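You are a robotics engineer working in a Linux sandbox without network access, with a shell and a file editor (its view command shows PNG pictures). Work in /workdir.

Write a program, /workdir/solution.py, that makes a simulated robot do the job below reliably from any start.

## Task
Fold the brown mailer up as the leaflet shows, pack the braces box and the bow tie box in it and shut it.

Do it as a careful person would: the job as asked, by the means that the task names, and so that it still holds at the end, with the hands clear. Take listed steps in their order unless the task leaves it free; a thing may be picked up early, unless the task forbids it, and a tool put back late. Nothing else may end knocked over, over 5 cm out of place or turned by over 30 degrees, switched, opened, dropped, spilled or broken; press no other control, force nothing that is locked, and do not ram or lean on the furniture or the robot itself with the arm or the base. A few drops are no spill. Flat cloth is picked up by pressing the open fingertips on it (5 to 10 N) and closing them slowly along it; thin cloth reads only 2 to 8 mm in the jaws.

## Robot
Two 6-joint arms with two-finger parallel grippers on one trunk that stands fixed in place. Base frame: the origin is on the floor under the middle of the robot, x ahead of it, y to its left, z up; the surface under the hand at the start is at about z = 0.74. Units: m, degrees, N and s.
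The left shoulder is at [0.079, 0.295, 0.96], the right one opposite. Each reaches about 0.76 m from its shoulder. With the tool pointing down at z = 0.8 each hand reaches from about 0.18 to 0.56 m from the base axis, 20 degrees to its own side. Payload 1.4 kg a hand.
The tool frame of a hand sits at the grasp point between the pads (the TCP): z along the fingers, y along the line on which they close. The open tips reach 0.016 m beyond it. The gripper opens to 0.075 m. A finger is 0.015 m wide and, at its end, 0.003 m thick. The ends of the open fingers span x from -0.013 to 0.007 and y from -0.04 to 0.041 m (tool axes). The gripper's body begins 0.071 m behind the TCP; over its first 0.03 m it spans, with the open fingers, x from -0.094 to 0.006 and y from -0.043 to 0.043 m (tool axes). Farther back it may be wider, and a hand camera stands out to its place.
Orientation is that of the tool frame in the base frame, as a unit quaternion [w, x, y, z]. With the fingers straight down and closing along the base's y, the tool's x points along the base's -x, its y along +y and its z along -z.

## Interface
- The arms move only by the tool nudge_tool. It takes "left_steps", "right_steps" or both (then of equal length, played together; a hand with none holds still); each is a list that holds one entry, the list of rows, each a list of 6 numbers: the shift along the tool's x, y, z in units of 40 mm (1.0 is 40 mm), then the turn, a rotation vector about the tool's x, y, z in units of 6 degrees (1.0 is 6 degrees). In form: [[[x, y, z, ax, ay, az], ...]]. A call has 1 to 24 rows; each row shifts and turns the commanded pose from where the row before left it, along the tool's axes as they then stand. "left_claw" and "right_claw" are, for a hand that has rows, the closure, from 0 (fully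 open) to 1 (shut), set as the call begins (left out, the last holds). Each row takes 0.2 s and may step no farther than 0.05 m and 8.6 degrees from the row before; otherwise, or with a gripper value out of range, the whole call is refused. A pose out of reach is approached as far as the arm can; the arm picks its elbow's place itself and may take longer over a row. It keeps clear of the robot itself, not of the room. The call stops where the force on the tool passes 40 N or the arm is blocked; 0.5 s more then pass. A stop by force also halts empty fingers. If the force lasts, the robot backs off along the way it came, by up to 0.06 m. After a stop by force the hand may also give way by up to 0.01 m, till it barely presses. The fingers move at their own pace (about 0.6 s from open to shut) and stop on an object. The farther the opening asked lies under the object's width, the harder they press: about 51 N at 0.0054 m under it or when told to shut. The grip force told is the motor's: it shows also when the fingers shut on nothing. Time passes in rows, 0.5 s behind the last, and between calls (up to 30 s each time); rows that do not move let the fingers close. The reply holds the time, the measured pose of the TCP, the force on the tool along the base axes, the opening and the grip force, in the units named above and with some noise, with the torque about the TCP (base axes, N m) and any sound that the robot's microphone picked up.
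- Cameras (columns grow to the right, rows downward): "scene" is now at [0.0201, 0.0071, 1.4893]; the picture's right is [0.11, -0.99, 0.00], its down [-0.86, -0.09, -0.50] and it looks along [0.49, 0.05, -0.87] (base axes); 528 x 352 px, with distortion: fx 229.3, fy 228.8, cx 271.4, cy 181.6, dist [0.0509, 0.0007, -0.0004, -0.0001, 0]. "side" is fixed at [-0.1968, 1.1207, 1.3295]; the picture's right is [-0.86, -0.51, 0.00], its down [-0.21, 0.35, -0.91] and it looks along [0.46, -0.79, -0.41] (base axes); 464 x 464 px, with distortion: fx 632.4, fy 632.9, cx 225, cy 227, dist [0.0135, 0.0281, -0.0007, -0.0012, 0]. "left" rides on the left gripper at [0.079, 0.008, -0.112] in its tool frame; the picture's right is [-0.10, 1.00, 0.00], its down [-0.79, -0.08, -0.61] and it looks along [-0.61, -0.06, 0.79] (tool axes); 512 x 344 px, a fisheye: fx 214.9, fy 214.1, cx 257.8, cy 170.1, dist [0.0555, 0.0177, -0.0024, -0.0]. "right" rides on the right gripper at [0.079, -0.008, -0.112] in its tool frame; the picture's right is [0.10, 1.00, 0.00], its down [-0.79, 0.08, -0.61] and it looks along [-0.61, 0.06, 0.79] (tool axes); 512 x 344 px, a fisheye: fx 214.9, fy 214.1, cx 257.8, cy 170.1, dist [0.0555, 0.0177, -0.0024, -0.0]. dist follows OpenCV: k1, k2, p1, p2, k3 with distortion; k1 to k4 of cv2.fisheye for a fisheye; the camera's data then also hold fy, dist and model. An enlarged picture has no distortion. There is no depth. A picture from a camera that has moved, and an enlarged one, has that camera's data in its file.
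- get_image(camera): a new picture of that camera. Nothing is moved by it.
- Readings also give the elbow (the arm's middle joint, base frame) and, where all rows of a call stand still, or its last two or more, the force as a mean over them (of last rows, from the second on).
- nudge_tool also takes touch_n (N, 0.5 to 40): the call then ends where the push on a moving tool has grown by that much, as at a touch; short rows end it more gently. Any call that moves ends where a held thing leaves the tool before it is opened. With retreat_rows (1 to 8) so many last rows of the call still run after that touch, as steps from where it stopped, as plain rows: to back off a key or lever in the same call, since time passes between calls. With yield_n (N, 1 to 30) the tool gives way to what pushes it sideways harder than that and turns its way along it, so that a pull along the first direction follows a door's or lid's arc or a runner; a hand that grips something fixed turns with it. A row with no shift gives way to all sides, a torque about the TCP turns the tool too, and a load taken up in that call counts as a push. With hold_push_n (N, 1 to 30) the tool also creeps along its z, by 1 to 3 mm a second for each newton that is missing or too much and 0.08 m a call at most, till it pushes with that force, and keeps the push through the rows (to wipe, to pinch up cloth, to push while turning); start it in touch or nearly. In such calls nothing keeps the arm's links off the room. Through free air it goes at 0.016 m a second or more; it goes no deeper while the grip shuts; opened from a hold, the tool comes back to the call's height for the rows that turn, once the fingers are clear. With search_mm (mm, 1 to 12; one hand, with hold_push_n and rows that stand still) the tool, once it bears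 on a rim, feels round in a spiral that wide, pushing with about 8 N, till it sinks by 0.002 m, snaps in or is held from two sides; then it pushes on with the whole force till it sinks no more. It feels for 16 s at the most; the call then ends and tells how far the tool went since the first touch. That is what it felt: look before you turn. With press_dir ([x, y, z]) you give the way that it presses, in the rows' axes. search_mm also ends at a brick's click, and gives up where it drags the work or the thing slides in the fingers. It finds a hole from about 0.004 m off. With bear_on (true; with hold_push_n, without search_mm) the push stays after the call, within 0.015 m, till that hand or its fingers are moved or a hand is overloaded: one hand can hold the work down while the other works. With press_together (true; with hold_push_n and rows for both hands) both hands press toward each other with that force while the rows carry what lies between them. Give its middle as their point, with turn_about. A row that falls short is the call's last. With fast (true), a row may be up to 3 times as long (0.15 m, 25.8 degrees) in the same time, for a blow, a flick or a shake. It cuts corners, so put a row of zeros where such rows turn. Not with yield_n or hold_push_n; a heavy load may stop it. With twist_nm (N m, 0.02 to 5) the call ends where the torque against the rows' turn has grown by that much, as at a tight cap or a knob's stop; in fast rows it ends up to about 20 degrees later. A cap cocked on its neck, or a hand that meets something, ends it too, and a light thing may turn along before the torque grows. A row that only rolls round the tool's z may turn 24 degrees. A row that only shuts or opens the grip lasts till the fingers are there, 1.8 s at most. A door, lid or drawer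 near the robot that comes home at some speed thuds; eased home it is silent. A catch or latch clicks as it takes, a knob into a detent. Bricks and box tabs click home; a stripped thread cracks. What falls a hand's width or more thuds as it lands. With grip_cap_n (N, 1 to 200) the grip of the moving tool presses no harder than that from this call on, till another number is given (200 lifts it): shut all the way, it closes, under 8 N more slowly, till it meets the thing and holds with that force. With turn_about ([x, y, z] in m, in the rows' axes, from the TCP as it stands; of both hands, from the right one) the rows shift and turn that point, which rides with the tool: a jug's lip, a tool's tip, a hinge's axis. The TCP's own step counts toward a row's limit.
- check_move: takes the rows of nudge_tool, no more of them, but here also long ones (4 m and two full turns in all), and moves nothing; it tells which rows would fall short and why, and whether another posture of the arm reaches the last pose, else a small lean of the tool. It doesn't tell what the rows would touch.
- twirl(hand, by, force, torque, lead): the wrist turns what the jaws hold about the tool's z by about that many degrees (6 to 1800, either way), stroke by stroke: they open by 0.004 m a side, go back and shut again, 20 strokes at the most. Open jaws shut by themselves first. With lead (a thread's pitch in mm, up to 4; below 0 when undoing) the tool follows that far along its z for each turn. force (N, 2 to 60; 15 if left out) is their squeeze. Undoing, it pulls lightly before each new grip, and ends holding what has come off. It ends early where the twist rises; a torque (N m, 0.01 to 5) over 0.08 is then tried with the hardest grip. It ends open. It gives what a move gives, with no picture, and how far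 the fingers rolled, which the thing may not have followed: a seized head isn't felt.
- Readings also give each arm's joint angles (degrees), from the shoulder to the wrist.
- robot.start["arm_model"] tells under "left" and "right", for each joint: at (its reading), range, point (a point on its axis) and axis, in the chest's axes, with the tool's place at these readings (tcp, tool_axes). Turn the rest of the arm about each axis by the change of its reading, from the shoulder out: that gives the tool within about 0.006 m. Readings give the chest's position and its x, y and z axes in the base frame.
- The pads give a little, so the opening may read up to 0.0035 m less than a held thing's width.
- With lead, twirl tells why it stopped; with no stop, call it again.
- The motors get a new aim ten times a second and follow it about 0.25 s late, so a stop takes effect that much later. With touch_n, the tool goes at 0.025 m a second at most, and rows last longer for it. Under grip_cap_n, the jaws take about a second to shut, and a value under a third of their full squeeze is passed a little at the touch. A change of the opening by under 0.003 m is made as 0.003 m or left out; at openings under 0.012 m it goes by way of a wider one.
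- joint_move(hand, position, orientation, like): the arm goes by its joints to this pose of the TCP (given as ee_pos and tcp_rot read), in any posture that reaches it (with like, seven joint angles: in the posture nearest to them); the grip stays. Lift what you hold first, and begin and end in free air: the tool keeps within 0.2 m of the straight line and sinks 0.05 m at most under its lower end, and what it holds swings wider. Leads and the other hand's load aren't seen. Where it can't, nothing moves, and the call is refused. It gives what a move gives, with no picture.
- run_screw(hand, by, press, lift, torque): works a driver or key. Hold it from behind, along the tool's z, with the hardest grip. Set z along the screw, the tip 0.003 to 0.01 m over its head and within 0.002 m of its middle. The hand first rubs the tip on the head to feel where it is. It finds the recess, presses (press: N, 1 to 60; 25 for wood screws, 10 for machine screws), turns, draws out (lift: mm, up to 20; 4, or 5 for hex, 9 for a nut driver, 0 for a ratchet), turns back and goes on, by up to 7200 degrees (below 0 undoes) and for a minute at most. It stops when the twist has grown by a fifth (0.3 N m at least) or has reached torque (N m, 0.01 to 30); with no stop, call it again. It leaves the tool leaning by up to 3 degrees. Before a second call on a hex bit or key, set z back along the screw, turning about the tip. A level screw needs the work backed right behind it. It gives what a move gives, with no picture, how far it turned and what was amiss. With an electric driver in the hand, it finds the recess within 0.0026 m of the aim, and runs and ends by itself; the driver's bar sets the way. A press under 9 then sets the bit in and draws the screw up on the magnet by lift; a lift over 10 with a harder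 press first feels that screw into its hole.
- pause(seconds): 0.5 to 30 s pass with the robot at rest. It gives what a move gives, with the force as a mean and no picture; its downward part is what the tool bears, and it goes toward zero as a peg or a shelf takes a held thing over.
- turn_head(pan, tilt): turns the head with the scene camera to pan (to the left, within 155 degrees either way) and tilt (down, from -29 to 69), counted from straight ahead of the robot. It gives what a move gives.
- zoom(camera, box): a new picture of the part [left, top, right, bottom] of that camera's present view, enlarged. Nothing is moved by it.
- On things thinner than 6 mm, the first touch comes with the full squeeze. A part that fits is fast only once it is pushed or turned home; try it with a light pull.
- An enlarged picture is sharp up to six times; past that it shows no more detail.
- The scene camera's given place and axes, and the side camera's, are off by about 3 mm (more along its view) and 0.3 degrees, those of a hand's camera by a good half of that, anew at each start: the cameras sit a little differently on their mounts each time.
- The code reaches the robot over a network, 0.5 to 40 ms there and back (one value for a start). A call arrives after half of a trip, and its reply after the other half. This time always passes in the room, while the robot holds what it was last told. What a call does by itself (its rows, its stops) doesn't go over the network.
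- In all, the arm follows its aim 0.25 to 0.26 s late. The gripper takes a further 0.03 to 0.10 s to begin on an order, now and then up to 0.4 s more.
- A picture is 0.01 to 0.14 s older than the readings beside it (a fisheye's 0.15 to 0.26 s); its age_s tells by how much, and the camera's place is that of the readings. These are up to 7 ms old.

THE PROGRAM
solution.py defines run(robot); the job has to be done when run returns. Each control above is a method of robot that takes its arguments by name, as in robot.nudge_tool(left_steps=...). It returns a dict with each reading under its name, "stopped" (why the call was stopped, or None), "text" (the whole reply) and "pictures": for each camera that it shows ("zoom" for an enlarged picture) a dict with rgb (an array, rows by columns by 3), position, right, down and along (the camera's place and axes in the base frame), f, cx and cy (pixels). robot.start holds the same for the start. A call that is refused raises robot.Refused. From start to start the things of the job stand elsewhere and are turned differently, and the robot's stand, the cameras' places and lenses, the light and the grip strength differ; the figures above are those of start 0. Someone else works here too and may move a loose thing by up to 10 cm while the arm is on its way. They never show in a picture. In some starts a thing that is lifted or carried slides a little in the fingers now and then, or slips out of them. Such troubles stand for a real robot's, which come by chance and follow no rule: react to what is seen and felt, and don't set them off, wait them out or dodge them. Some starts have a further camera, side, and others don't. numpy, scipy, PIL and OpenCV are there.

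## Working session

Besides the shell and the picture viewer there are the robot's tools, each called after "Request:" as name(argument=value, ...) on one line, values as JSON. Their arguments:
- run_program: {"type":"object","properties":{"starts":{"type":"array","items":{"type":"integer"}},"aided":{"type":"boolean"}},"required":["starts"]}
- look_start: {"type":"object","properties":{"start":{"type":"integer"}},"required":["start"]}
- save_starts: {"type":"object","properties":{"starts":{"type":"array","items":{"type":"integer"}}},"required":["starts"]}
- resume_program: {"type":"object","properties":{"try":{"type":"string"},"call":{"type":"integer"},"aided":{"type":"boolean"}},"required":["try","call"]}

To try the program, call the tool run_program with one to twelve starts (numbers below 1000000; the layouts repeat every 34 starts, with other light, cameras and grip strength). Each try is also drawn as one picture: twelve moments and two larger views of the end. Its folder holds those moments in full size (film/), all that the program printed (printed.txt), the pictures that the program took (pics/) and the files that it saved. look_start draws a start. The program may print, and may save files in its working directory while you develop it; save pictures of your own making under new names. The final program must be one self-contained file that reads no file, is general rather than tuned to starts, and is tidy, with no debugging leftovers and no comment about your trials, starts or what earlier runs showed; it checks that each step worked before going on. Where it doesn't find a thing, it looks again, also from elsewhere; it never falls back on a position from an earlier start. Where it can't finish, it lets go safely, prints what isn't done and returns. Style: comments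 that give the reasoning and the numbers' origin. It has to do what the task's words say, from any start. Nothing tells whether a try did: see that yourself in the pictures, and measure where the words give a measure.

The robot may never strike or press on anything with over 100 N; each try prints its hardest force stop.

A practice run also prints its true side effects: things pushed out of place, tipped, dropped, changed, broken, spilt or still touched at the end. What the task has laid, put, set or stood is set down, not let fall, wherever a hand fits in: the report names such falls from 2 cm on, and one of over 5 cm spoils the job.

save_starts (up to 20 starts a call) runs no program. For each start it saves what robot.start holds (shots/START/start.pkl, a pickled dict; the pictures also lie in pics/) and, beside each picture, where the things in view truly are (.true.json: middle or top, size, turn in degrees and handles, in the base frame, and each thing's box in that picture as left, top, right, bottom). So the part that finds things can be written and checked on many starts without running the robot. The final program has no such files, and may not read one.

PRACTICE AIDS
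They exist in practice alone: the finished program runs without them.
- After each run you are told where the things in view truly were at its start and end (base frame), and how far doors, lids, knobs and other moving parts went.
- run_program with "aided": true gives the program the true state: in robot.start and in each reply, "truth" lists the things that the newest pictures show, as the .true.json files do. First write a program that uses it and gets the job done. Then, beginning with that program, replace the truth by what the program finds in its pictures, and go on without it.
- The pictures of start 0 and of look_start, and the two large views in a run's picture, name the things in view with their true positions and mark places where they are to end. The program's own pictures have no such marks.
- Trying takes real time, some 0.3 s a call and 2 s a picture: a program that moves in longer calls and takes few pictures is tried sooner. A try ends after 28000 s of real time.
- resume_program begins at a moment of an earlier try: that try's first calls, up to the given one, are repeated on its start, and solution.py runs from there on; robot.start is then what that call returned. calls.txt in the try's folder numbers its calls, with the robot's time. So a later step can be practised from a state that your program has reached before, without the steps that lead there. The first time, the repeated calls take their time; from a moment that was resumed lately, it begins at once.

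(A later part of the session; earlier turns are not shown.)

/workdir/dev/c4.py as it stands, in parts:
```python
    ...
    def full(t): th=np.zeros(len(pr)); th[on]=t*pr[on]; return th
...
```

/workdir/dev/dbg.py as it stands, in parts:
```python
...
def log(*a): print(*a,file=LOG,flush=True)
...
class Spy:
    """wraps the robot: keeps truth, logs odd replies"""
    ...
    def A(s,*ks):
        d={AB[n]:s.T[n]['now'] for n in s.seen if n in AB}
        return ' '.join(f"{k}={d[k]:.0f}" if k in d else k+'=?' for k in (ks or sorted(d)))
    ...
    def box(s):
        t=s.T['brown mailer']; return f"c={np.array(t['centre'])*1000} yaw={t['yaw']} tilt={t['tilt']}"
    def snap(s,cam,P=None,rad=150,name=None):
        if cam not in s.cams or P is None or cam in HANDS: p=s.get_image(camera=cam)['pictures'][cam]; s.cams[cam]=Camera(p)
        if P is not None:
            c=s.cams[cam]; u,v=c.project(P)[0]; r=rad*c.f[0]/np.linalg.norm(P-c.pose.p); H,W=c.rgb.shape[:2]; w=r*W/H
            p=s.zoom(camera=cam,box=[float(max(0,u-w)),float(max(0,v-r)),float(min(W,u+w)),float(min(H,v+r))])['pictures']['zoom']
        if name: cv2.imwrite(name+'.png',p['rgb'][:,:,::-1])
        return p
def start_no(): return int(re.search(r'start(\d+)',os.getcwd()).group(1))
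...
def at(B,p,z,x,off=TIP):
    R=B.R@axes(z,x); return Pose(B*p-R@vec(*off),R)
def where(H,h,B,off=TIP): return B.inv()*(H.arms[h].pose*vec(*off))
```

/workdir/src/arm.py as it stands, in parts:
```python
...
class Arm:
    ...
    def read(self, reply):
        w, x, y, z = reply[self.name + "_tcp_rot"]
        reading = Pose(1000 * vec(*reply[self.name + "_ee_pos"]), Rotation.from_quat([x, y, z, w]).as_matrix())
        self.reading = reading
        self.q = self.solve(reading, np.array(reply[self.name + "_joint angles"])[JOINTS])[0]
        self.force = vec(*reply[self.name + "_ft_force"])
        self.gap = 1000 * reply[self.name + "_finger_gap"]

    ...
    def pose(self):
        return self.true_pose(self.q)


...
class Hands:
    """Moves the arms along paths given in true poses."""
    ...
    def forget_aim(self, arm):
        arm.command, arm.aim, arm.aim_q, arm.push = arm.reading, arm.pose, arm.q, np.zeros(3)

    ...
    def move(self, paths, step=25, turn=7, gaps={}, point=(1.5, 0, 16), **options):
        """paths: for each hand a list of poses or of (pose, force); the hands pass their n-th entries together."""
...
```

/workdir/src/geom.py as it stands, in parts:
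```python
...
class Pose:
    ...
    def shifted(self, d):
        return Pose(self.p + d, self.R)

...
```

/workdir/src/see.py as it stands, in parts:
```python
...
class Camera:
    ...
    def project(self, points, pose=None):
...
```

```bash
cd /workdir; cat src/see.py dev/dbg.py; cat solution.py
```

```text
from arm import *
# ---
CARD = 3.0


class Camera:
    def __init__(self, picture):
        self.rgb, self.model, self.dist = picture["rgb"], picture.get("model"), picture.get("dist")
        self.f = vec(picture["f"], picture.get("fy", picture["f"]))
        self.centre = vec(picture["cx"], picture["cy"])
        self.pose = Pose(1000 * np.asarray(picture["position"]),
                         square_up(np.c_[picture["right"], picture["down"], picture["along"]]))
        smooth = cv2.GaussianBlur(self.rgb.astype(np.float32), (0, 0), 0.7) + 2
        self.green, self.green_red, self.blue_red = smooth[..., 1], smooth[..., 1] / smooth[..., 0], smooth[..., 2] / smooth[..., 0]

    def project(self, points, pose=None):
        x, y, z = ((pose or self.pose).inv() * np.atleast_2d(points)).T
        d = self.dist
        if self.model == "fisheye":
            r = np.hypot(x, y) + 1e-9
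            t = np.arctan2(r, z)
            k = t * np.polyval([d[3], d[2], d[1], d[0], 1], t * t) / r
            u, v = x * k, y * k
        else:
            u, v = x / np.maximum(z, 1), y / np.maximum(z, 1)
            if d is not None:
                r2 = u * u + v * v
                k = np.polyval([d[4], d[1], d[0], 1], r2)
                u, v = (u * k + 2 * d[2] * u * v + d[3] * (r2 + 2 * u * u),
                        v * k + d[2] * (r2 + 2 * v * v) + 2 * d[3] * u * v)
        return self.centre + self.f * np.c_[u, v]

    def inside(self, uv, border=4):
        return (uv > border).all(-1) & (uv < vec(*self.rgb.shape[1::-1]) - 1 - border).all(-1)

    def sample(self, image, uv):
        return map_coordinates(image, [uv[..., 1], uv[..., 0]], order=1, mode="nearest")


# The straight cuts of the blank's right half, front to back, and its floor slots.
CUTS = [[(11, -116.8), (89.8, -116.8)], [(89.8, -114.8), (116, -113), (141, -98.5), (141, -62.5)],
        [(141, -57.7), (154.3, -57.7)], [(154.3, -54), (218, -50.5), (218, -42)], [(218, -16), (218, 16)],
        [(218, 42), (218, 50.5), (154.3, 54)], [(154.3, 57.7), (141, 57.7)],
        [(141, 62.5), (141, 98.5), (116, 113), (91, 114.8)],
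        [(95, 122), (110, 132), (122, 146), (133, 165), (133, 201), (82, 219), (82, 227)],
        [(77, 228), (77, 258)], [(55, 280), (0, 280)],
        [(84, 17.7), (84, 41.2)], [(88, 41.2), (88, 17.7)], [(84, -41.2), (84, -17.7)], [(88, -17.7), (88, -41.2)]]


def outline_samples(spacing=4):
    """Points on the flat blank's upper rim and the rim's direction there (card on the left)."""
    points, directions = [], []
    for cut in CUTS:
        for a, b in zip(np.array(cut[:-1], float), np.array(cut[1:], float)):
            length, d = np.linalg.norm(b - a), unit(b - a)
            for t in np.linspace(2, length - 2, max(2, int(length / spacing))):
                x, y = a + t * d
                points += [(x, y, CARD), (-x, y, CARD)]
                directions += [(d[0], d[1], 0), (d[0], -d[1], 0)]
    return np.array(points), np.array(directions)


def find_rim(cam, uv, normal, reach):
    """Along each normal, the step from brown card to red table: its offset in px, and whether there is one."""
    t = np.arange(-reach - 3, reach + 3.01, 0.5)
    line = uv[:, None] + normal[:, None] * t[:, None]
    g, gr, br = (cam.sample(image, line) for image in (cam.green, cam.green_red, cam.blue_red))
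    card = (gr > 0.68) & (gr < 0.97) & (br > 0.35) & (br < 0.8)
    drop = np.zeros_like(g)
    drop[:, 6:-6] = (g[:, 4:-8] - g[:, 8:-4]) / (g[:, 4:-8] + 10) * (
        card[:, :-12] & card[:, 2:-10] & ((gr[:, 12:] < 0.66) | (gr[:, 10:-2] < 0.66) | (g[:, 10:-2] < 0.55 * g[:, 2:-10])))
    red_beyond = np.cumsum((gr < 0.62)[:, ::-1], 1)[:, ::-1] > 0
    score = drop * red_beyond * np.exp(-0.25 * (t / reach) ** 2)
    i, k = np.arange(len(uv)), np.clip(score.argmax(1), 3, len(t) - 4)
    near = np.arange(-2, 3)
    w = np.maximum([g[i, k + j - 1] - g[i, k + j + 1] for j in near], 0) ** 2
    return t[k] + 0.5 * near @ w / (w.sum(0) + 1e-9), (score.max(1) > 0.1) & cam.inside(uv)


def nudged(pose, x):
    return Pose(pose.p + x[:3], rot(x[3:]) @ pose.R)


def locate_camera(cam, guess, reaches=(24, 16, 10, 6, 4, 3, 3), samples=outline_samples()):
    """The camera's pose in the flat blank's frame, its information matrix and the counts of fitting and found rim points."""
    points, directions = samples
    x, prior = np.zeros(6), np.diag(1 / vec(10, 10, 10, 3.5, 3.5, 3.5) ** 2)
    for reach in reaches:
        pose = nudged(guess, x)
        uv = cam.project(points, pose)
        along = cam.project(points + directions, pose) - uv
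        normal = np.c_[-along[:, 1], along[:, 0]] / np.linalg.norm(along, axis=1)[:, None]
        offset, found = find_rim(cam, uv, normal, reach)
        found &= (pose.inv() * points)[:, 2] > 20
        if found.sum() < 20:
            return guess, np.eye(6), 0, 0
        seen = (uv + normal * offset[:, None])[found]

        def misfit(x):
            return ((cam.project(points[found], nudged(guess, x)) - seen) * normal[found]).sum(1)

        for scale in (0.3, 0.3, 0.15, 0.15):
            r = misfit(x)
            J = np.array([(misfit(x + 0.01 * e) - r) / 0.01 for e in np.eye(6)]).T
            w = 1 / (1 + (r / (scale * reach)) ** 2)
            information = J.T @ (J * w[:, None])
            x = x - np.linalg.solve(information + 0.15 * reach * prior, J.T @ (w * r) + 0.15 * reach * prior @ x)
    return nudged(guess, x), information, int((np.abs(misfit(x)) < 1).sum()), int(found.sum())


class Sight:
    """A hand camera's picture with the posture it was taken in."""

    def __init__(self, arm, picture):
        self.arm, self.cam, self.q, self.torque = arm, Camera(picture), arm.q, arm.weight_torque(arm.q)
        self.on_tool = arm.chain(arm.q)[0].inv() * self.cam.pose
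        self.cam.pose = self.camera_pose(arm.error)

    def camera_pose(self, error):
        mount = Pose(self.on_tool.p + error[6:9], rot(error[9:12]) @ self.on_tool.R)
        return self.arm.true_pose(self.q, error, self.torque) * mount

    def match(self, blank):
        """Fits the flat blank's outline, starting over from turned guesses where the first does not hold."""
        guess, best = blank.inv() * self.camera_pose(self.arm.error), (None, None, 0, 0)
        for x in np.vstack([np.zeros(3), 3 * np.eye(3), -3 * np.eye(3)]):
            best = max(best, locate_camera(self.cam, nudged(guess, np.r_[0, 0, 0, x])), key=lambda fit: fit[2])
            if best[2] > max(100, 0.85 * best[3]):
                self.on_blank = best[0]
                noise = 0.25 * np.linalg.inv(best[1]) + np.diag(vec(.4, .4, .4, .08, .08, .08) ** 2)
                self.weight = np.linalg.cholesky(np.linalg.inv(noise)).T
                return True
        return False

    def misfit(self, error, blank):
        expected = blank.inv() * self.camera_pose(error)
        return self.weight @ np.r_[self.on_blank.p - expected.p, rotvec(self.on_blank.R @ expected.R.T)]


def calibrate(arms, sights, blank):
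    """Both arms' errors and the blank's place from pictures of the blank."""
    n, start = len(ERROR_MEAN), vec(blank.p[0], blank.p[1], blank.yaw)

    def unpack(x):
        return {h: ERROR_MEAN + ERROR_SPREAD * x[i * n:i * n + n] for i, h in enumerate(HANDS)}, on_table(*start + 10 * x[-3:])

    def misfit(x):
        errors, place = unpack(x)
        return np.concatenate([s.misfit(errors[s.arm.name], place) for s in sights] + [x])

    x = np.concatenate([(arms[h].error - ERROR_MEAN) / ERROR_SPREAD for h in HANDS] + [np.zeros(3)])
    fit = least_squares(misfit, x, method="lm", xtol=1e-3, ftol=1e-3)
    errors, blank = unpack(fit.x)
    for h in HANDS:
        arms[h].error = errors[h]
    return blank, fit.cost
import sys,os,json,pickle,re; sys.path.insert(0,'/workdir/src')
from see import *
np.set_printoptions(precision=1,suppress=True,linewidth=200)
LOG=open('log.txt','w')
def log(*a): print(*a,file=LOG,flush=True)
AB={'front wall':'F','back wall':'B','lid':'lid','tuck flap':'tuck'}
for s_,c_ in (('left','l'),('right','r')):
    for n_,a_ in (('front ear','fe'),('back ear','be'),('outer wall','o'),('wall top','t'),('inner wall','i'),('lid wing','w')): AB[s_+' '+n_]=c_+a_
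class Spy:
    """wraps the robot: keeps truth, logs odd replies"""
    def __init__(s,r):
        s.r=r; s.start=r.start; s.Refused=r.Refused; s.n=0; s.T={}; s.seen=[]; s.note(r.start); s.cams={}; s.last=r.start
    def note(s,r):
        if 'truth' in r:
            s.seen=[t['name'].replace('brown mailer ','') for t in r['truth']]
            s.T.update(zip(s.seen,r['truth']))
    def __getattr__(s,name):
        def f(**k):
            s.n+=1; r=getattr(s.r,name)(**k); s.note(r)
            if name in('nudge_tool','joint_move','pause'):
                s.last=r
                ex=[l for l in r['text'].split('\n') if l.strip() and not l.startswith(('time','left_','right_','chest','head','left joints','right joints','stops so far'))]
                if ex or r['stopped']: log('   >>',s.n,r['stopped'],ex)
            return r
        return f
    def A(s,*ks):
        d={AB[n]:s.T[n]['now'] for n in s.seen if n in AB}
        return ' '.join(f"{k}={d[k]:.0f}" if k in d else k+'=?' for k in (ks or sorted(d)))
    def a(s,k):
        return [s.T[n]['now'] for n in s.T if AB.get(n)==k][0]
    def box(s):
        t=s.T['brown mailer']; return f"c={np.array(t['centre'])*1000} yaw={t['yaw']} tilt={t['tilt']}"
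    def snap(s,cam,P=None,rad=150,name=None):
        if cam not in s.cams or P is None or cam in HANDS: p=s.get_image(camera=cam)['pictures'][cam]; s.cams[cam]=Camera(p)
        if P is not None:
            c=s.cams[cam]; u,v=c.project(P)[0]; r=rad*c.f[0]/np.linalg.norm(P-c.pose.p); H,W=c.rgb.shape[:2]; w=r*W/H
            p=s.zoom(camera=cam,box=[float(max(0,u-w)),float(max(0,v-r)),float(min(W,u+w)),float(min(H,v+r))])['pictures']['zoom']
        if name: cv2.imwrite(name+'.png',p['rgb'][:,:,::-1])
        return p
def start_no(): return int(re.search(r'start(\d+)',os.getcwd()).group(1))
DOWN=np.diag([-1.,1,-1])
def rest(h): return Pose((300,420*(1 if h=='left' else -1),1000),DOWN)
def views(arm,B,n=8):
    C=[]
    for dx,dy in ((-60,60),(40,60),(-60,-40),(40,-40),(0,0)):
        for yaw in range(-160,161,40):
            for tilt in ((0,0),(0,35),(35,0),(-35,0),(0,-25)):
                R=rot((0,0,yaw))@DOWN@rot((*tilt,0)); P=Pose(B.p+(dx,dy*arm.side,110),R)
                c=P*(79,0,-112); al=R@(-0.61,0,0.79)
                if al[2]>-0.55 or np.linalg.norm(c+al*(TABLE-c[2])/al[2]-B*(0,30,0))>120 or (P*(-44,0,-190))[0]<240: continue
                q,miss=arm.joints_for(P,arm.first_guess(P))
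                if miss<1 and arm.margin(q)>8: C.append((q,P))
    Q=np.array([c[0] for c in C])*(2,2,2,1,1,.5); I=[int(np.argmin(np.linalg.norm(Q-Q.mean(0),axis=1)))]
    while len(I)<n: I.append(int(np.argmax(np.linalg.norm(Q[:,None]-Q[I],axis=2).min(1))))
    return [C[i][1] for i in sorted(I,key=lambda i:C[i][0][5])]
def setup(robot):
    r=Spy(robot); H=Hands(r); f=f'/workdir/dev/cal{start_no()}.pkl'
    for h in HANDS: H.jump(h,rest(h))
    if not os.path.exists(f):
        t=r.T['brown mailer']; B=on_table(t['centre'][0]*1000,t['centre'][1]*1000,t['yaw']); S=[]
        for h in HANDS:
            for P in views(H.arms[h],B):
                H.jump(h,P); H.call('pause',seconds=0.5); s=Sight(H.arms[h],H.call('get_image',camera=h)['pictures'][h])
                if s.match(B): S.append(s)
            H.jump(h,rest(h))
        B,cost=calibrate(H.arms,S,B); log('cal',len(S),cost,B.p,B.yaw)
        pickle.dump(({h:H.arms[h].error for h in HANDS},B),open(f,'wb'))
    e,B=pickle.load(open(f,'rb'))
    for h in HANDS: H.arms[h].error=e[h]; H.jump(h,rest(h))
    return r,H,B
TIP=vec(1.5,0,16)
def at(B,p,z,x,off=TIP):
    R=B.R@axes(z,x); return Pose(B*p-R@vec(*off),R)
def where(H,h,B,off=TIP): return B.inv()*(H.arms[h].pose*vec(*off))
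import sys; sys.path.insert(0,'/workdir/dev')
from dbg import *
def run(robot):
    r,H,B=setup(robot)
    H.call('turn_head',pan=0,tilt=60)
    hold=lambda z:at(B,(-45,0,z),(0.3,0,-1),(0,-1,0))
    H.jump('left',hold(80)); H.move({'left':[hold(8)]},gaps={'left':0})
    H.move({'left':(hold(3),-25*UP)})
    F=lambda fx,fz:B.R@vec(-fx,0,fz)
    ks=('ro','rt','ri'); g=54
    r.snap('scene',B*(150,0,20),150)
    hz=lambda:round(sum(r.a(k)*l for k,l in zip(ks,(124,63,56)))/57.3,1)
    R0=axes((0,0,-1),(-1,0,0)); s=np.sign(R0[1,1]); o1=vec(7,s*(g/2+1),16); o2=vec(7,-s*(g/2+1),16)
    def L(x,z,t=0,roll=0,yaw=0,y=9,o=o1):
        R=B.R@rot((0,0,yaw))@rot((0,t,0))@rot((roll,0,0))@R0; return Pose(B*(x,y,z)-R@o,R)
    mv=lambda *w,o=o1,**k:H.move({'right':list(w)},point=o,**k)
    rep=lambda *t:log(*t,where(H,'right',B,o1),where(H,'right',B,o2),B.R.T@H.arms['right'].force,r.A(*ks),hz())
    H.jump('right',L(230,60))
    for t in (0,-8,-16,8):
        mv(L(226,12,t,2,5),L(224,5,t,2,5),gaps={'right':g})
        mv((L(220,0,t,0,5),F(0,-3)),(L(218,0,t,0,5),F(3,-3)),(L(218,0,t,0,5),F(3,-3)),step=3); rep('touch',t)
        mv((L(218,0,t,0,5),F(3,0)),(L(218,14,t,12,5),F(3,0)),step=1.5); rep('lift')
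        if hz()>8: break
    else: return
    mv((L(218,14,t,12,-3),F(3,0)),turn=2); rep('transfer'); r.snap('scene',B*(170,0,20),100,'s0')
    def step(x,z,t,fx=0,roll=12):
        mv((L(x,z,t,roll,-3,-45,o2),F(fx,0)),step=5,turn=4,o=o2); rep()
    for a in ((210,5,30,2),(205,14,40,1),(195,28,50,0),(180,36,50),(160,40,50),(140,44,50),(110,46,50),(90,46,50)): step(*a)
    r.snap('scene',B*(100,0,20),120,'s1')
    if hz()<10: return
    for a in ((100,46,50),(110,46,50),(120,46,50),(135,42,50),(150,36,50),(170,25,50),(200,12,50),(230,12,50)): step(*a)
    r.snap('scene',B*(100,0,20),120,'s2')
    for t in (10,30): H.call('pause',seconds=t); rep('paused',r.box())
```

View /workdir/v/m.png

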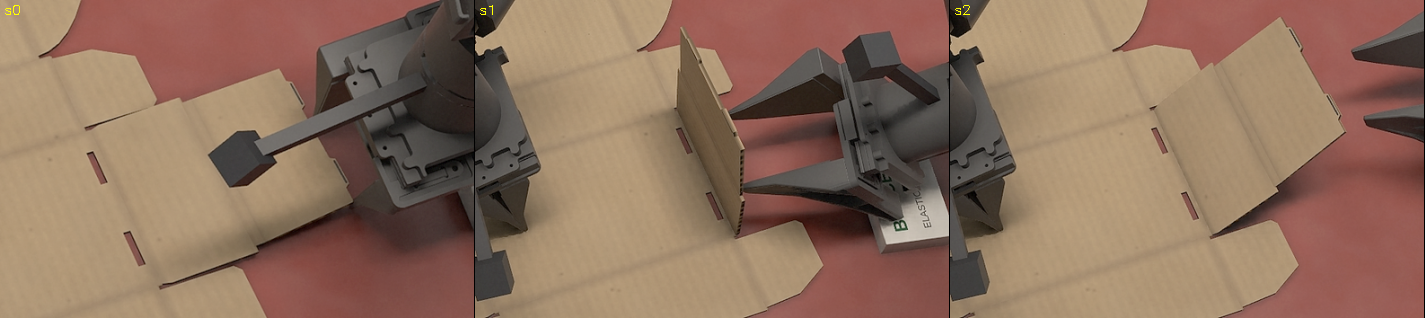

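View /workdir/v/leaf.png

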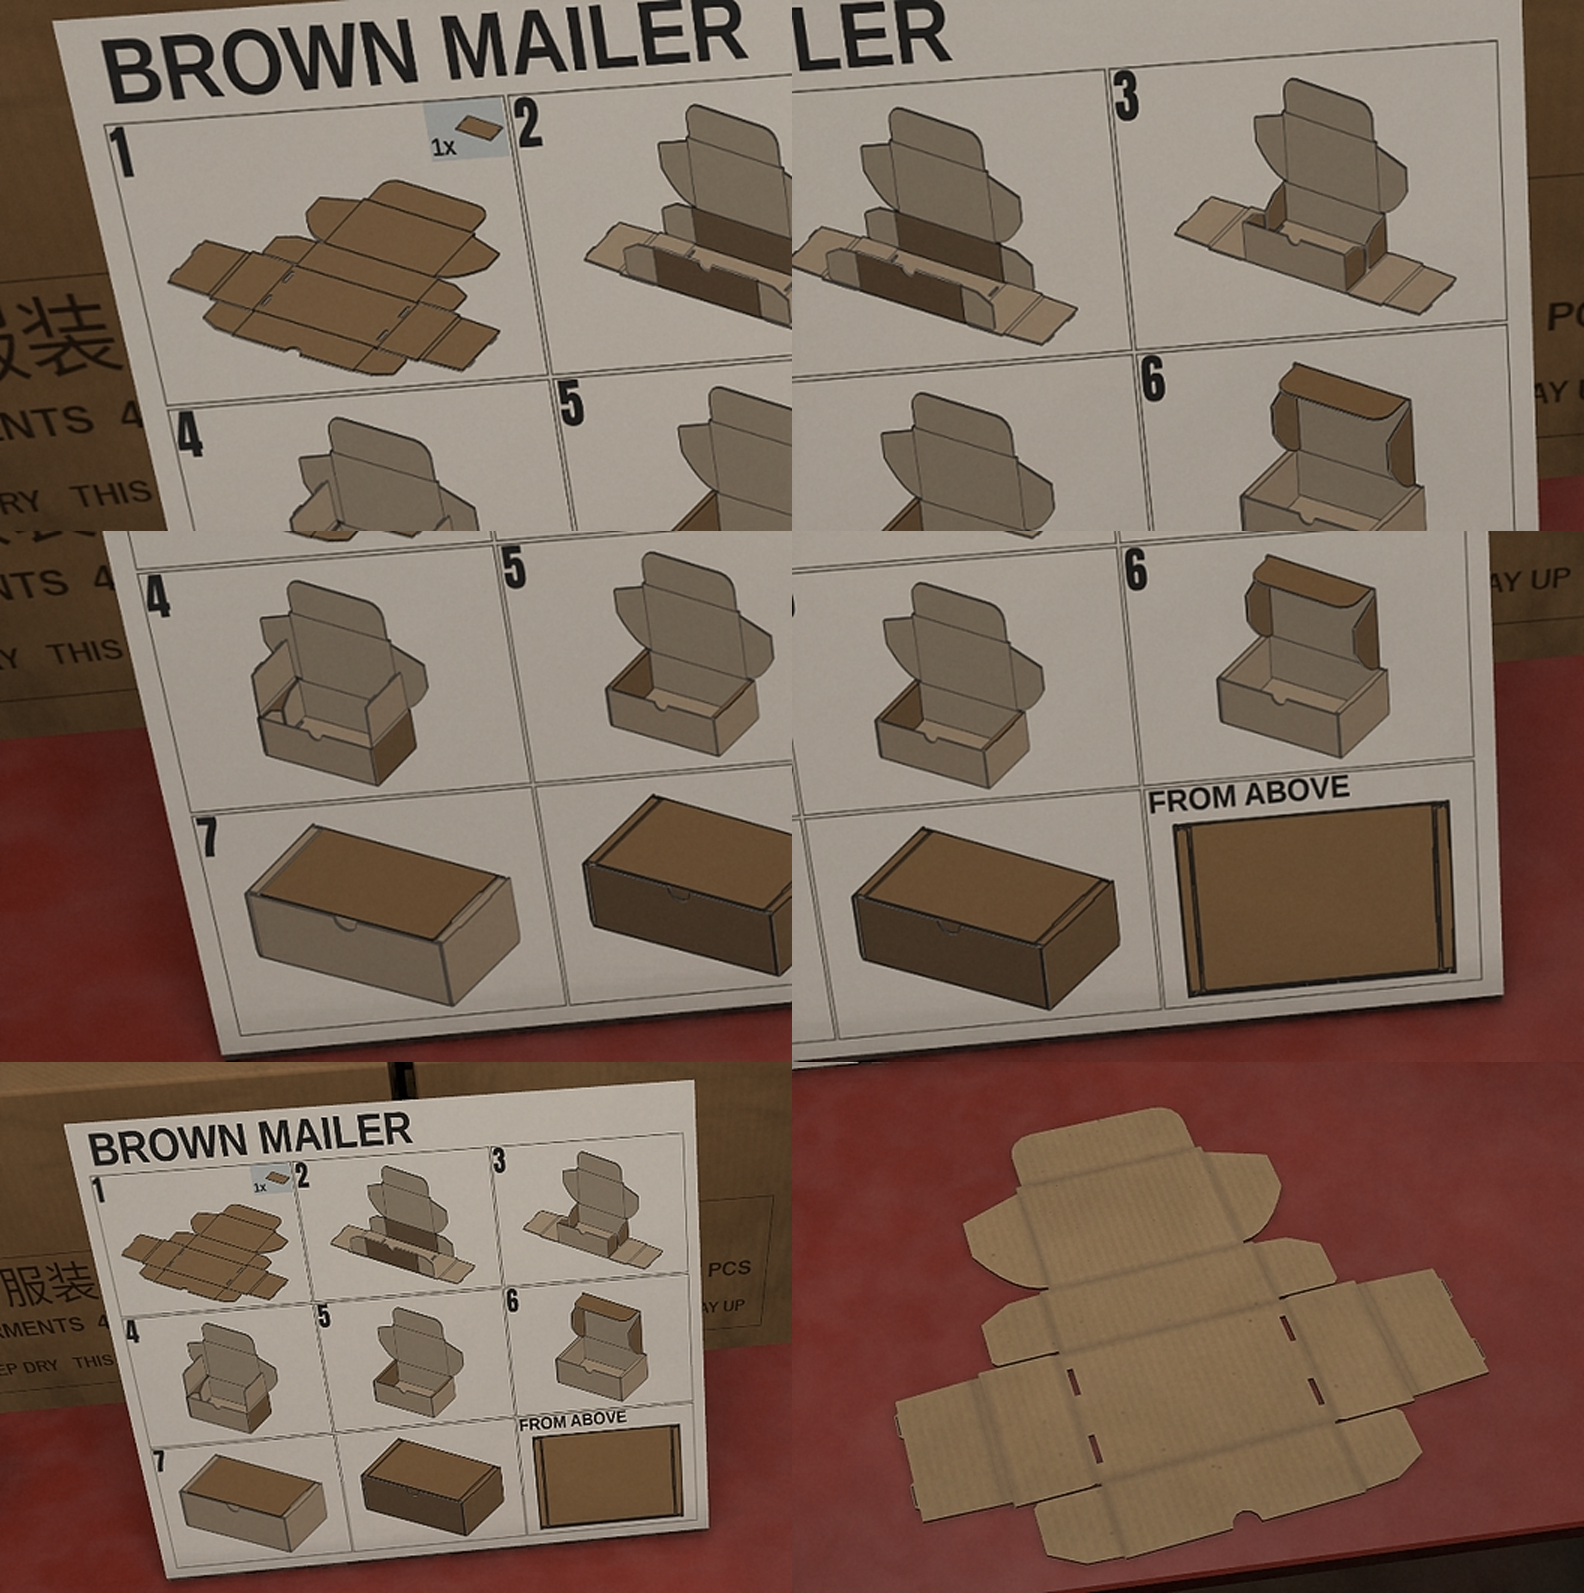

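View /workdir/start0/pics/000_scene.png

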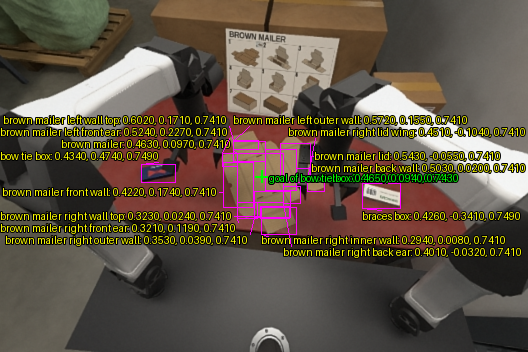

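```bash
cd /workdir; python3 -c "
import json
d=json.load(open('shots/18/pics/000_scene.true.json'))
for t in (d if isinstance(d,list) else d['things']): print(json.dumps(t)[:420])
" | head -40; ls runs | tail -5; cat dev/mont.py; cat dev/L
```

```text
{"name": "brown mailer", "centre": [0.39, -0.023, 0.741], "size": [0.186, 0.113, 0.003], "yaw": -71.0, "tilt": 0, "foot_top_z": [0.74, 0.743], "box": [232, 164, 294, 211]}
{"name": "braces box", "centre": [0.448, -0.342, 0.749], "size": [0.12, 0.052, 0.018], "yaw": 10.0, "tilt": 0, "foot_top_z": [0.74, 0.758], "box": [337, 145, 363, 178]}
{"name": "brown mailer inside", "top": [0.394, -0.022, 0.743], "size": [0.142, 0.086], "yaw": -71.0}
{"name": "bow tie box", "centre": [0.579, 0.23, 0.749], "size": [0.11, 0.055, 0.018], "yaw": -99.0, "tilt": 0, "foot_top_z": [0.74, 0.758], "box": [172, 141, 206, 157]}
{"name": "brown mailer right front ear", "centre": [0.347, -0.16, 0.741], "handles": [[0.357, -0.177, 0.741]], "moves": "turns", "axis": [-0.95, -0.33, 0.0], "pivot": [0.336, -0.137, 0.741], "now": -0.0, "shut_open": [90.0, 0.0], "box": [294, 184, 313, 203]}
{"name": "brown mailer right outer wall", "centre": [0.431, -0.141, 0.741], "moves": "turns", "axis": [-0.95, -0.33, 0.0], "pivot": [0.421, -0.112, 0.741], "now": -0.0, "shut_open": [90.0, 0.0], "box": [279, 157, 309, 189]}
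{"name": "brown mailer right wall top", "centre": [0.442, -0.173, 0.741], "moves": "turns", "axis": [-0.95, -0.33, 0.0], "pivot": [0.44, -0.169, 0.741], "now": 0.0, "shut_open": [90.0, 0.0], "box": [294, 157, 310, 181]}
{"name": "brown mailer right inner wall", "centre": [0.452, -0.204, 0.741], "handles": [[0.46, -0.225, 0.741]], "moves": "turns", "axis": [-0.95, -0.33, 0.0], "pivot": [0.443, -0.176, 0.741], "now": 0.0, "shut_open": [90.0, 0.0], "box": [296, 152, 325, 180]}
{"name": "brown mailer front wall", "centre": [0.308, -0.052, 0.741], "moves": "turns", "axis": [-0.33, 0.95, 0.0], "pivot": [0.337, -0.042, 0.741], "now": 0.0, "shut_open": [90.0, 0.0], "box": [246, 189, 302, 227]}
{"name": "brown mailer right back ear", "centre": [0.509, -0.104, 0.741], "handles": [[0.511, -0.124, 0.741]], "moves": "turns", "axis": [-0.95, -0.33, 0.0], "pivot": [0.502, -0.08, 0.741], "now": 0.0, "shut_open": [90.0, 0.0], "box": [271, 149, 290, 163]}
{"name": "brown mailer back wall", "centre": [0.473, 0.005, 0.741], "moves": "turns", "axis": [0.33, -0.95, 0.0], "pivot": [0.444, -0.005, 0.741], "now": -0.0, "shut_open": [90.0, 0.0], "box": [226, 152, 278, 183]}
{"name": "brown mailer left front ear", "centre": [0.272, 0.057, 0.741], "handles": [[0.269, 0.077, 0.741]], "moves": "turns", "axis": [0.95, 0.33, 0.0], "pivot": [0.278, 0.033, 0.741], "now": -0.0, "shut_open": [90.0, 0.0], "box": [232, 211, 253, 230]}
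{"name": "brown mailer right lid wing", "centre": [0.588, -0.066, 0.741], "handles": [[0.606, -0.083, 0.741]], "moves": "turns", "axis": [-0.95, -0.33, 0.0], "pivot": [0.578, -0.045, 0.741], "now": 0.0, "shut_open": [90.0, 0.0], "box": [258, 132, 275, 152]}
{"name": "brown mailer left outer wall", "centre": [0.35, 0.094, 0.741], "moves": "turns", "axis": [0.95, 0.33, 0.0], "pivot": [0.36, 0.065, 0.741], "now": -0.0, "shut_open": [90.0, 0.0], "box": [215, 184, 245, 220]}
{"name": "brown mailer lid", "centre": [0.553, 0.033, 0.741], "moves": "turns", "axis": [0.33, -0.95, 0.0], "pivot": [0.501, 0.015, 0.741], "now": -0.0, "shut_open": [90.0, 0.0], "box": [217, 131, 269, 170]}
{"name": "brown mailer left back ear", "centre": [0.434, 0.113, 0.741], "handles": [[0.424, 0.13, 0.741]], "moves": "turns", "axis": [0.95, 0.33, 0.0], "pivot": [0.444, 0.09, 0.741], "now": 0.0, "shut_open": [90.0, 0.0], "box": [214, 171, 232, 189]}
022_start18
023_start18
024_start18
025_start18
026_start18
import sys,glob,cv2,numpy as np,os
# usage: mont.py out cols scale pattern...   (patterns relative to newest run unless they hold a /)
out,cols,sc=sys.argv[1],int(sys.argv[2]),float(sys.argv[3])
run=sorted(glob.glob('/workdir/runs/*'),key=lambda d:int(os.path.basename(d).split('_')[0]))[-1]
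fs=[]
for p in sys.argv[4:]: fs+=sorted(glob.glob(p if p.startswith(('/','runs')) else run+'/'+p))
ims=[]
for f in fs:
    im=cv2.imread(f); W,H=int(528*sc),int(354*sc); k=min(W/im.shape[1],H/im.shape[0]); im=cv2.resize(im,None,fx=k,fy=k,interpolation=cv2.INTER_CUBIC if k>1 else cv2.INTER_AREA)
    if os.environ.get('G'): im=(255*(im/255.)**float(os.environ['G'])).astype(np.uint8)
    c=np.zeros((H,W,3),np.uint8); c[:im.shape[0],:im.shape[1]]=im[:H,:W]
    cv2.putText(c,(os.path.basename(os.path.dirname(f))+' ' if os.environ.get('D') else '')+os.path.basename(f)[:-4],(4,14),0,0.45,(0,255,255),1); ims.append(c)
while len(ims)%cols: ims.append(np.zeros_like(ims[0]))
cv2.imwrite('/workdir/v/'+out+'.png',np.vstack([np.hstack(ims[i:i+cols]) for i in range(0,len(ims),cols)])); print(run,len(fs))
#!/bin/bash
cd /workdir; d=$(ls -d runs/* | sort -t/ -k2 -n | tail -1); cat $d/log.txt | cut -c1-${W:-220}; grep -A12 Traceback $d/printed.txt
```

```bash
cd /workdir; cat runs/026_start18/log.txt | cut -c1-170; cat > dev/top.py <<'E'
import sys; sys.path.insert(0,'/workdir/src')
from see import *
import pickle,json
ims=[]
for n in range(34):
    s=pickle.load(open(f'/workdir/shots/{n}/start.pkl','rb')); c=Camera(s['pictures']['scene'])
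    X,Y=np.meshgrid(np.arange(900,100,-4.),np.arange(600,-600,-4.),indexing='ij')
    uv=c.project(np.c_[X.ravel(),Y.ravel(),np.full(X.size,TABLE)]).reshape(*X.shape,2).astype(np.float32)
    im=cv2.remap(c.rgb[:,:,::-1].copy(),uv[...,0],uv[...,1],cv2.INTER_LINEAR)
    for x in (200,400,600,800): cv2.line(im,(0,(900-x)//4),(300,(900-x)//4),(0,200,200),1) if x in(400,) else cv2.line(im,(145,(900-x)//4),(155,(900-x)//4),(0,255,255),1)
    cv2.putText(im,str(n),(3,14),0,0.5,(0,255,255),1); ims.append(im)
ims+= [ims[0]*0]*2
cv2.imwrite('/workdir/v/m.png',np.vstack([np.hstack(ims[i:i+6]) for i in range(0,36,6)]))
E
python3 dev/top.py
```

```text
touch 0 [217.5   6.9  -0.8] [222.7 -48.8  -0.4] [ 3.  -2.1  2.2] ro=0 rt=-0 ri=-0 0.0
lift [214.2   7.2  13. ] [218.9 -47.5   1.7] [ 1.4  3.5 -2. ] ro=0 rt=1 ri=1 2.2
touch -8 [218.3   6.9  -1.1] [223.4 -48.9  -0.7] [ 3.7 -3.5  1.2] ro=0 rt=1 ri=1 2.8
lift [217.9   8.8  12.7] [224.2 -45.7   1.6] [ 3.4  3.2 -1.4] ro=5 rt=3 ri=2 15.6
transfer [218.7   8.7  13.2] [218.8 -46.2   1.8] [4.3 0.  0.1] ro=5 rt=3 ri=3 16.2
[220.9   8.   17.5] [212.3 -46.6   8.3] [ 2.1 -1.9 10.8] ro=6 rt=4 ri=4 20.3
[222.1   7.7  29.4] [211.2 -46.7  22.5] [ 8.1 -0.3 28.4] ro=9 rt=6 ri=5 30.4
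[210.6   9.6  51.2] [196.4 -44.4  47.6] [ 8.8  0.1 29.3] ro=19 rt=10 ri=9 60.3
[194.2   9.2  55.3] [180.2 -44.8  51.2] [ 9.   1.2 20.9] ro=27 rt=8 ri=7 73.3
[174.5   9.   55.6] [160.9 -45.2  51.1] [ 8.9  0.3 17. ] ro=36 rt=6 ri=5 89.2
[153.6   8.6  56.5] [140.8 -45.6  51.2] [ 7.6 -0.5 11.4] ro=48 rt=4 ri=2 110.0
[119.2   9.3  63.7] [106.4 -44.9  57.5] [3.7 0.1 4.2] ro=79 rt=1 ri=1 172.6
[102.3  10.6  59.1] [ 89.5 -43.6  52.9] [5.8 1.4 9.6] ro=95 rt=1 ri=1 207.2
[108.7  10.   59.9] [ 95.9 -44.2  54. ] [-3.  -1.8  5.5] ro=92 rt=1 ri=1 200.3
[119.4   9.2  60.1] [106.5 -45.   54.3] [-2.7 -1.   4.7] ro=80 rt=1 ri=1 176.5
[128.8   9.3  60.3] [115.9 -44.9  54.5] [-1.4 -1.3  3.7] ro=72 rt=1 ri=1 157.4
[142.1   8.9  60.1] [128.4 -45.2  55.7] [-4.8 -1.1  9.4] ro=62 rt=1 ri=1 137.3
[154.    9.8  61. ] [139.2 -44.1  58.4] [-4.9 -0.5 11.7] ro=57 rt=1 ri=1 125.0
[170.1   9.6  63.6] [154.3 -44.1  63.1] [-8.3 -1.5 20.8] ro=51 rt=1 ri=1 112.0
[195.4  11.6  67.9] [179.  -41.9  67.5] [-9.8 -2.3 29.3] ro=46 rt=1 ri=1 100.9
[227.4  14.8  68.2] [209.8 -38.4  67.8] [-10.1  -2.2  27.3] ro=46 rt=1 ri=1 100.9
paused c=[390. -23. 741.] yaw=-71.0 tilt=0 [228.9  14.9  67.7] [211.3 -38.2  67.4] [-4.1  1.3 26.7] ro=46 rt=1 ri=1 100.9
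paused c=[390. -23. 741.] yaw=-71.0 tilt=0 [230.6  13.9  66.7] [213.2 -39.3  66.2] [-1.6  0.3 28.3] ro=46 rt=1 ri=1 100.8
```

View /workdir/v/m.png

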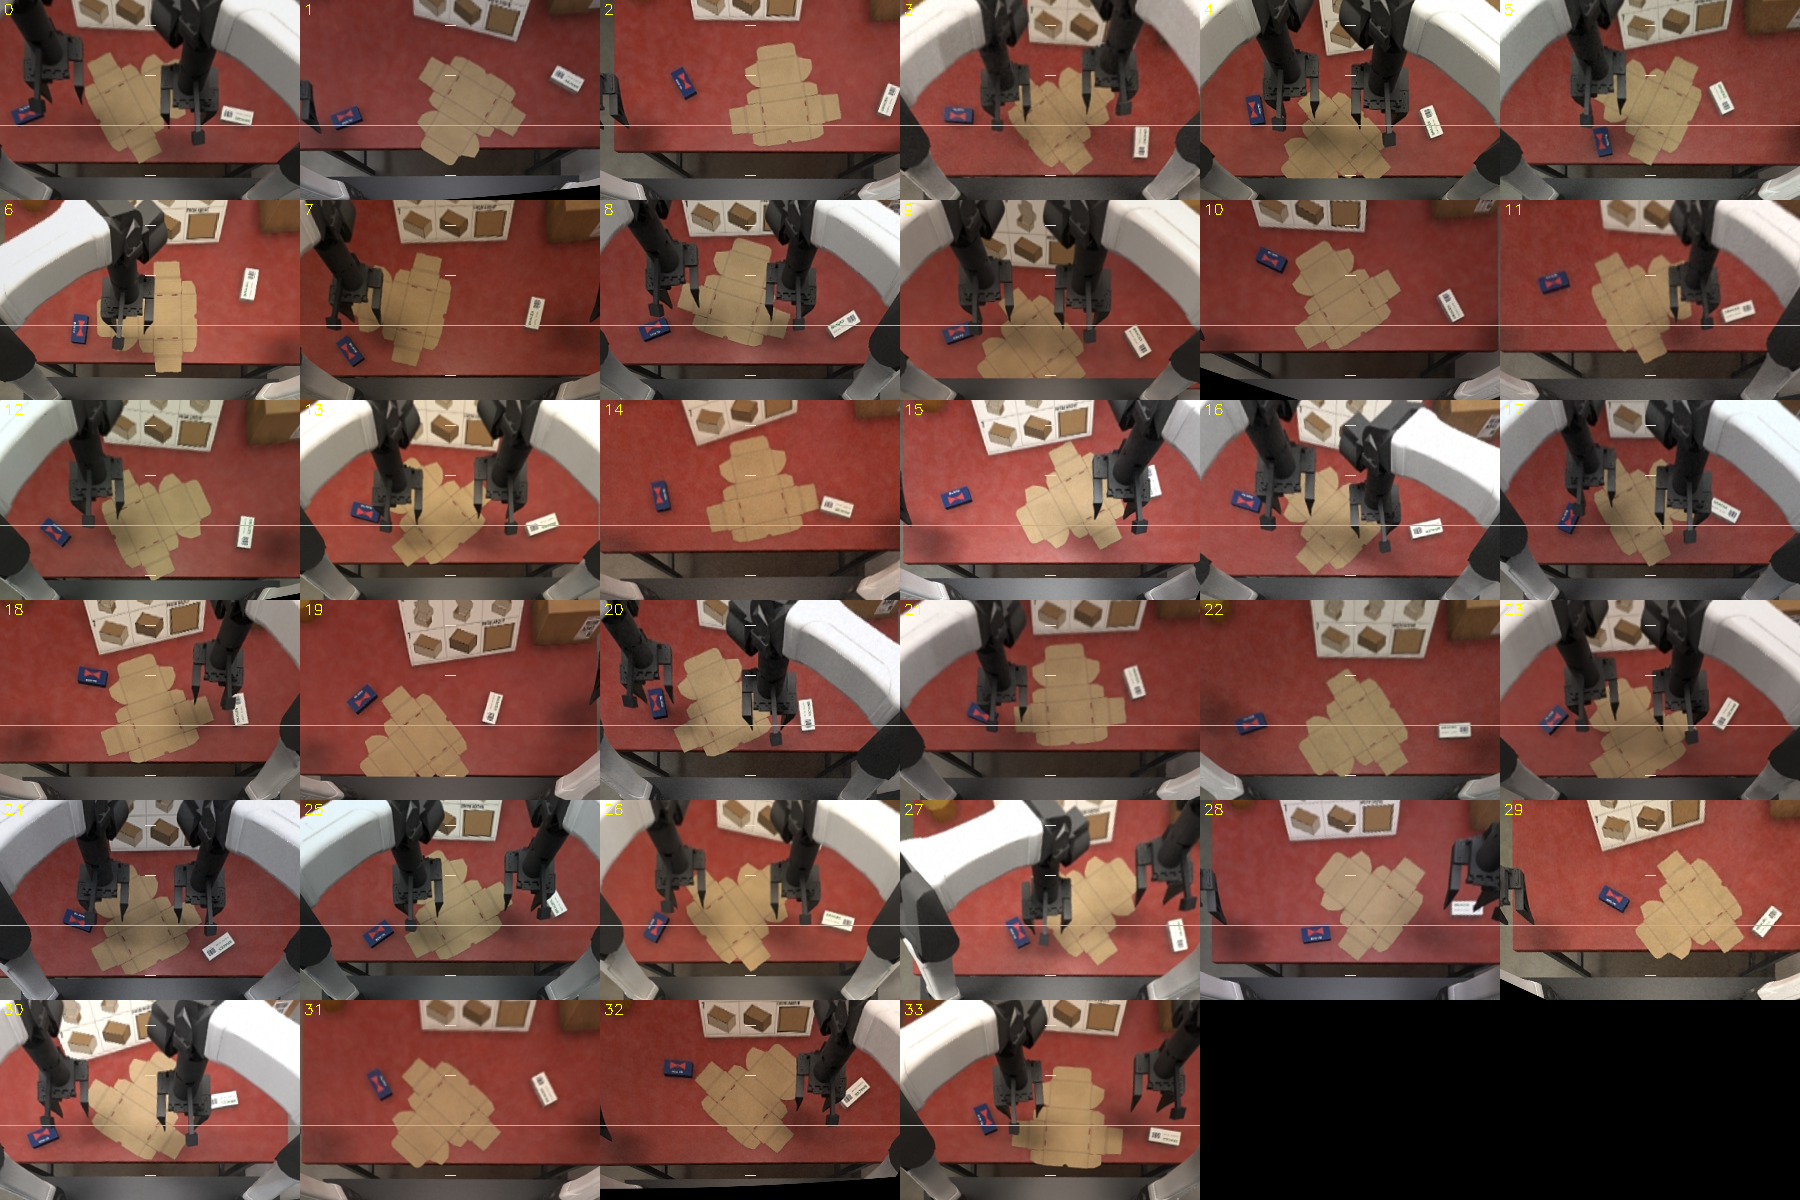

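```bash
cd /workdir; tail -3 runs/026_start18/calls.txt | cut -c1-150
python3 - <<'E'
import re
s=open('/workdir/dev/dbg.py').read()
s=s.replace("s.r=r; s.start=r.start;","s.r=r; s.start={**pickle.load(open(f'/workdir/shots/{start_no()%34}/start.pkl','rb')),**r.start} if 'arm_model' not in r.start else r.start;")
open('/workdir/dev/dbg.py','w').write(s)
E
cat > solution.py <<'E'
import sys; sys.path.insert(0,'/workdir/dev')
from dbg import *
def run(robot):
    r=Spy(robot); H=Hands(r); log('model' , 'arm_model' in robot.start)
    e,B=pickle.load(open('/workdir/dev/cal18.pkl','rb'))
    for h in HANDS: H.arms[h].error=e[h]; H.forget_aim(H.arms[h])
    H.move({h:H.arms[h].pose.shifted(60*UP) for h in HANDS})
    hold=lambda z:at(B,(-120,0,z),(0.4,0,-1),(0,-1,0))
    H.move({'left':[hold(80),hold(8),(hold(3),-25*UP)]},gaps={'left':0})
    ks=('ro','rt','ri')
    def P(a,rad=48,t=None):
        t=np.clip(118-a,0,60) if t is None else t
        p=vec(93.3,0,1.5)+rad*vec(cos(a),0,sin(a))+3.5*vec(sin(a),0,-cos(a))
        return at(B,p,(-sin(t),0,-cos(t)),(0,-1,0))
    H.move({'right':[P(40).shifted(B.R@vec(90,0,60)),P(40).shifted(B.R@vec(60,0,0)),P(40)]},gaps={'right':0})
    r.snap('scene',B*(100,0,20),150,'s0')
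    a=40
    def go(b):
        nonlocal a
        H.move({'right':[P(x) for x in np.linspace(a,b,int(abs(b-a)/6)+2)[1:]]}); a=b
        log(b,where(H,'right',B),B.R.T@H.arms['right'].force,r.A(*ks))
    for top in (70,95,95,110,125,140,155,170):
        go(top); 
        if top in(140,170): r.snap('scene',B*(100,0,20),150,f's{top}')
        go(max(35,top/2-15)); r.snap('scene',B*(100,0,20),150); log('   rest',r.A(*ks))
    log(r.box())
E
```

```text
37 44.3 s zoom
38 54.8 s pause
39 85.3 s pause
```

Request:
resume_program(try="026_start18", call=37, aided=true)

```text
start 18: the program crashed; ended at 49 s after 2 calls; force stops 0; side effects: wj mailer left side is still touched; picture: runs/027_start18/film.png
truly, at the start (base frame, m): brown mailer middle [0.39, -0.023, 0.741], turned -71.0 degrees; braces box middle [0.448, -0.342, 0.749], turned 10.0 degrees; brown mailer inside top [0.394, -0.022, 0.743], turned -71.0 degrees; bow tie box middle [0.579, 0.23, 0.749], turned -99.0 degrees; brown mailer right front ear middle [0.347, -0.16, 0.741], turned to -0.0 degrees (shut 90.0, open 0.0); brown mailer right outer wall middle [0.431, -0.141, 0.741], turned to -0.0 degrees (shut 90.0, open 0.0); brown mailer right wall top middle [0.442, -0.173, 0.741], turned to 0.0 degrees (shut 90.0, open 0.0); brown mailer right inner wall middle [0.452, -0.204, 0.741], turned to 0.0 degrees (shut 90.0, open 0.0); brown mailer front wall middle [0.308, -0.052, 0.741], turned to 0.0 degrees (shut 90.0, open 0.0); brown mailer right back ear middle [0.509, -0.104, 0.741], turned to 0.0 degrees (shut 90.0, open 0.0); brown mailer back wall middle [0.473, 0.005, 0.741], turned to -0.0 degrees (shut 90.0, open 0.0); brown mailer left front ear middle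 [0.272, 0.057, 0.741], turned to -0.0 degrees (shut 90.0, open 0.0); brown mailer right lid wing middle [0.588, -0.066, 0.741], turned to 0.0 degrees (shut 90.0, open 0.0); brown mailer left outer wall middle [0.35, 0.094, 0.741], turned to -0.0 degrees (shut 90.0, open 0.0); brown mailer lid middle [0.553, 0.033, 0.741], turned to -0.0 degrees (shut 90.0, open 0.0); brown mailer left back ear middle [0.434, 0.113, 0.741], turned to 0.0 degrees (shut 90.0, open 0.0)
truly, at the end (base frame, m): brown mailer middle [0.389, -0.021, 0.741], turned -71.0 degrees; braces box middle [0.447, -0.362, 0.749], turned 8.0 degrees; brown mailer inside top [0.393, -0.019, 0.743], turned -71.0 degrees; bow tie box middle [0.579, 0.23, 0.749], turned -99.0 degrees; brown mailer left wall top middle [0.339, 0.129, 0.741], turned to 1.4 degrees (shut 90.0, open 0.0); brown mailer left outer wall middle [0.35, 0.097, 0.741], turned to -0.2 degrees (shut 90.0, open 0.0); brown mailer left inner wall middle [0.328, 0.16, 0.742], turned to -0.0 degrees (shut 90.0, open 0.0); brown mailer right inner wall middle [0.441, -0.174, 0.811], turned to 1.2 degrees (shut 90.0, open 0.0); brown mailer left back ear middle [0.434, 0.116, 0.742], turned to 0.0 degrees (shut 90.0, open 0.0); brown mailer left front ear middle [0.271, 0.061, 0.742], turned to 0.0 degrees (shut 90.0, open 0.0); brown mailer right wall top middle [0.434, -0.152, 0.787], turned to 0.9 degrees (shut 90.0, open 0.0); brown mailer right outer wall middle [0.426, -0.13, 0.763], turned to 44.8 degrees (shut 90.0, open 0.0); brown mailer right front ear middle [0.345, -0.157, 0.742], turned to 0.0 degrees (shut 90.0, open 0.0); brown mailer back wall middle [0.472, 0.007, 0.742], turned to 0.0 degrees (shut 90.0, open 0.0);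 brown mailer front wall middle [0.307, -0.048, 0.742], turned to 0.1 degrees (shut 90.0, open 0.0); brown mailer left lid wing middle [0.52, 0.134, 0.742], turned to 0.0 degrees (shut 90.0, open 0.0)
truly, parts that move: brown mailer right front ear turns from 90 (shut) to 0 (open) degrees: -0 at the start, -0 to -0 on the way, 0 at the end; brown mailer right outer wall turns from 90 (shut) to 0 (open) degrees: -0 at the start, -0 to 94.7 on the way, 44.8 at the end; brown mailer right wall top turns from 90 (shut) to 0 (open) degrees: 0 at the start, 0 to 10.1 on the way, 0.9 at the end; brown mailer right inner wall turns from 90 (shut) to 0 (open) degrees: 0 at the start, 0 to 9.2 on the way, 1.2 at the end; brown mailer front wall turns from 90 (shut) to 0 (open) degrees: 0 at the start, 0 to 0.1 on the way, 0.1 at the end; brown mailer right back ear turns from 90 (shut) to 0 (open) degrees: 0 at the start, 0 to 0 on the way, 0 at the end; brown mailer back wall turns from 90 (shut) to 0 (open) degrees: -0 at the start, -0 to -0 on the way, 0 at the end; brown mailer left front ear turns from 90 (shut) to 0 (open) degrees: -0 at the start, -0 to -0 on the way, 0 at the end
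Traceback (most recent call last):
  File "solution.py", line 15, in run
    H.move({'right':[P(40).shifted(B.R@vec(90,0,60)),P(40).shifted(B.R@vec(60,0,0)),P(40)]},gaps={'right':0})
    ~~~~~~^^^^^^^^^^^^^^^^^^^^^^^^^^^^^^^^^^^^^^^^^^^^^^^^^^^^^^^^^^^^^^^^^^^^^^^^^^^^^^^^^^^^^^^^^^^^^^^^^^^
  File "/workdir/src/arm.py", line 144, in move
    raise Stopped(f"the {h} hand cannot reach there {q[h].round()} {miss:.1f}")
arm.Stopped: the right hand cannot reach there [-14.  68.  60.  89.  33.  15.] 0.0
```

```bash
cd /workdir; dev/L
```

```text
model True
Traceback (most recent call last):
  File "solution.py", line 15, in run
    H.move({'right':[P(40).shifted(B.R@vec(90,0,60)),P(40).shifted(B.R@vec(60,0,0)),P(40)]},gaps={'right':0})
    ~~~~~~^^^^^^^^^^^^^^^^^^^^^^^^^^^^^^^^^^^^^^^^^^^^^^^^^^^^^^^^^^^^^^^^^^^^^^^^^^^^^^^^^^^^^^^^^^^^^^^^^^^
  File "/workdir/src/arm.py", line 144, in move
    raise Stopped(f"the {h} hand cannot reach there {q[h].round()} {miss:.1f}")
arm.Stopped: the right hand cannot reach there [-14.  68.  60.  89.  33.  15.] 0.0
```

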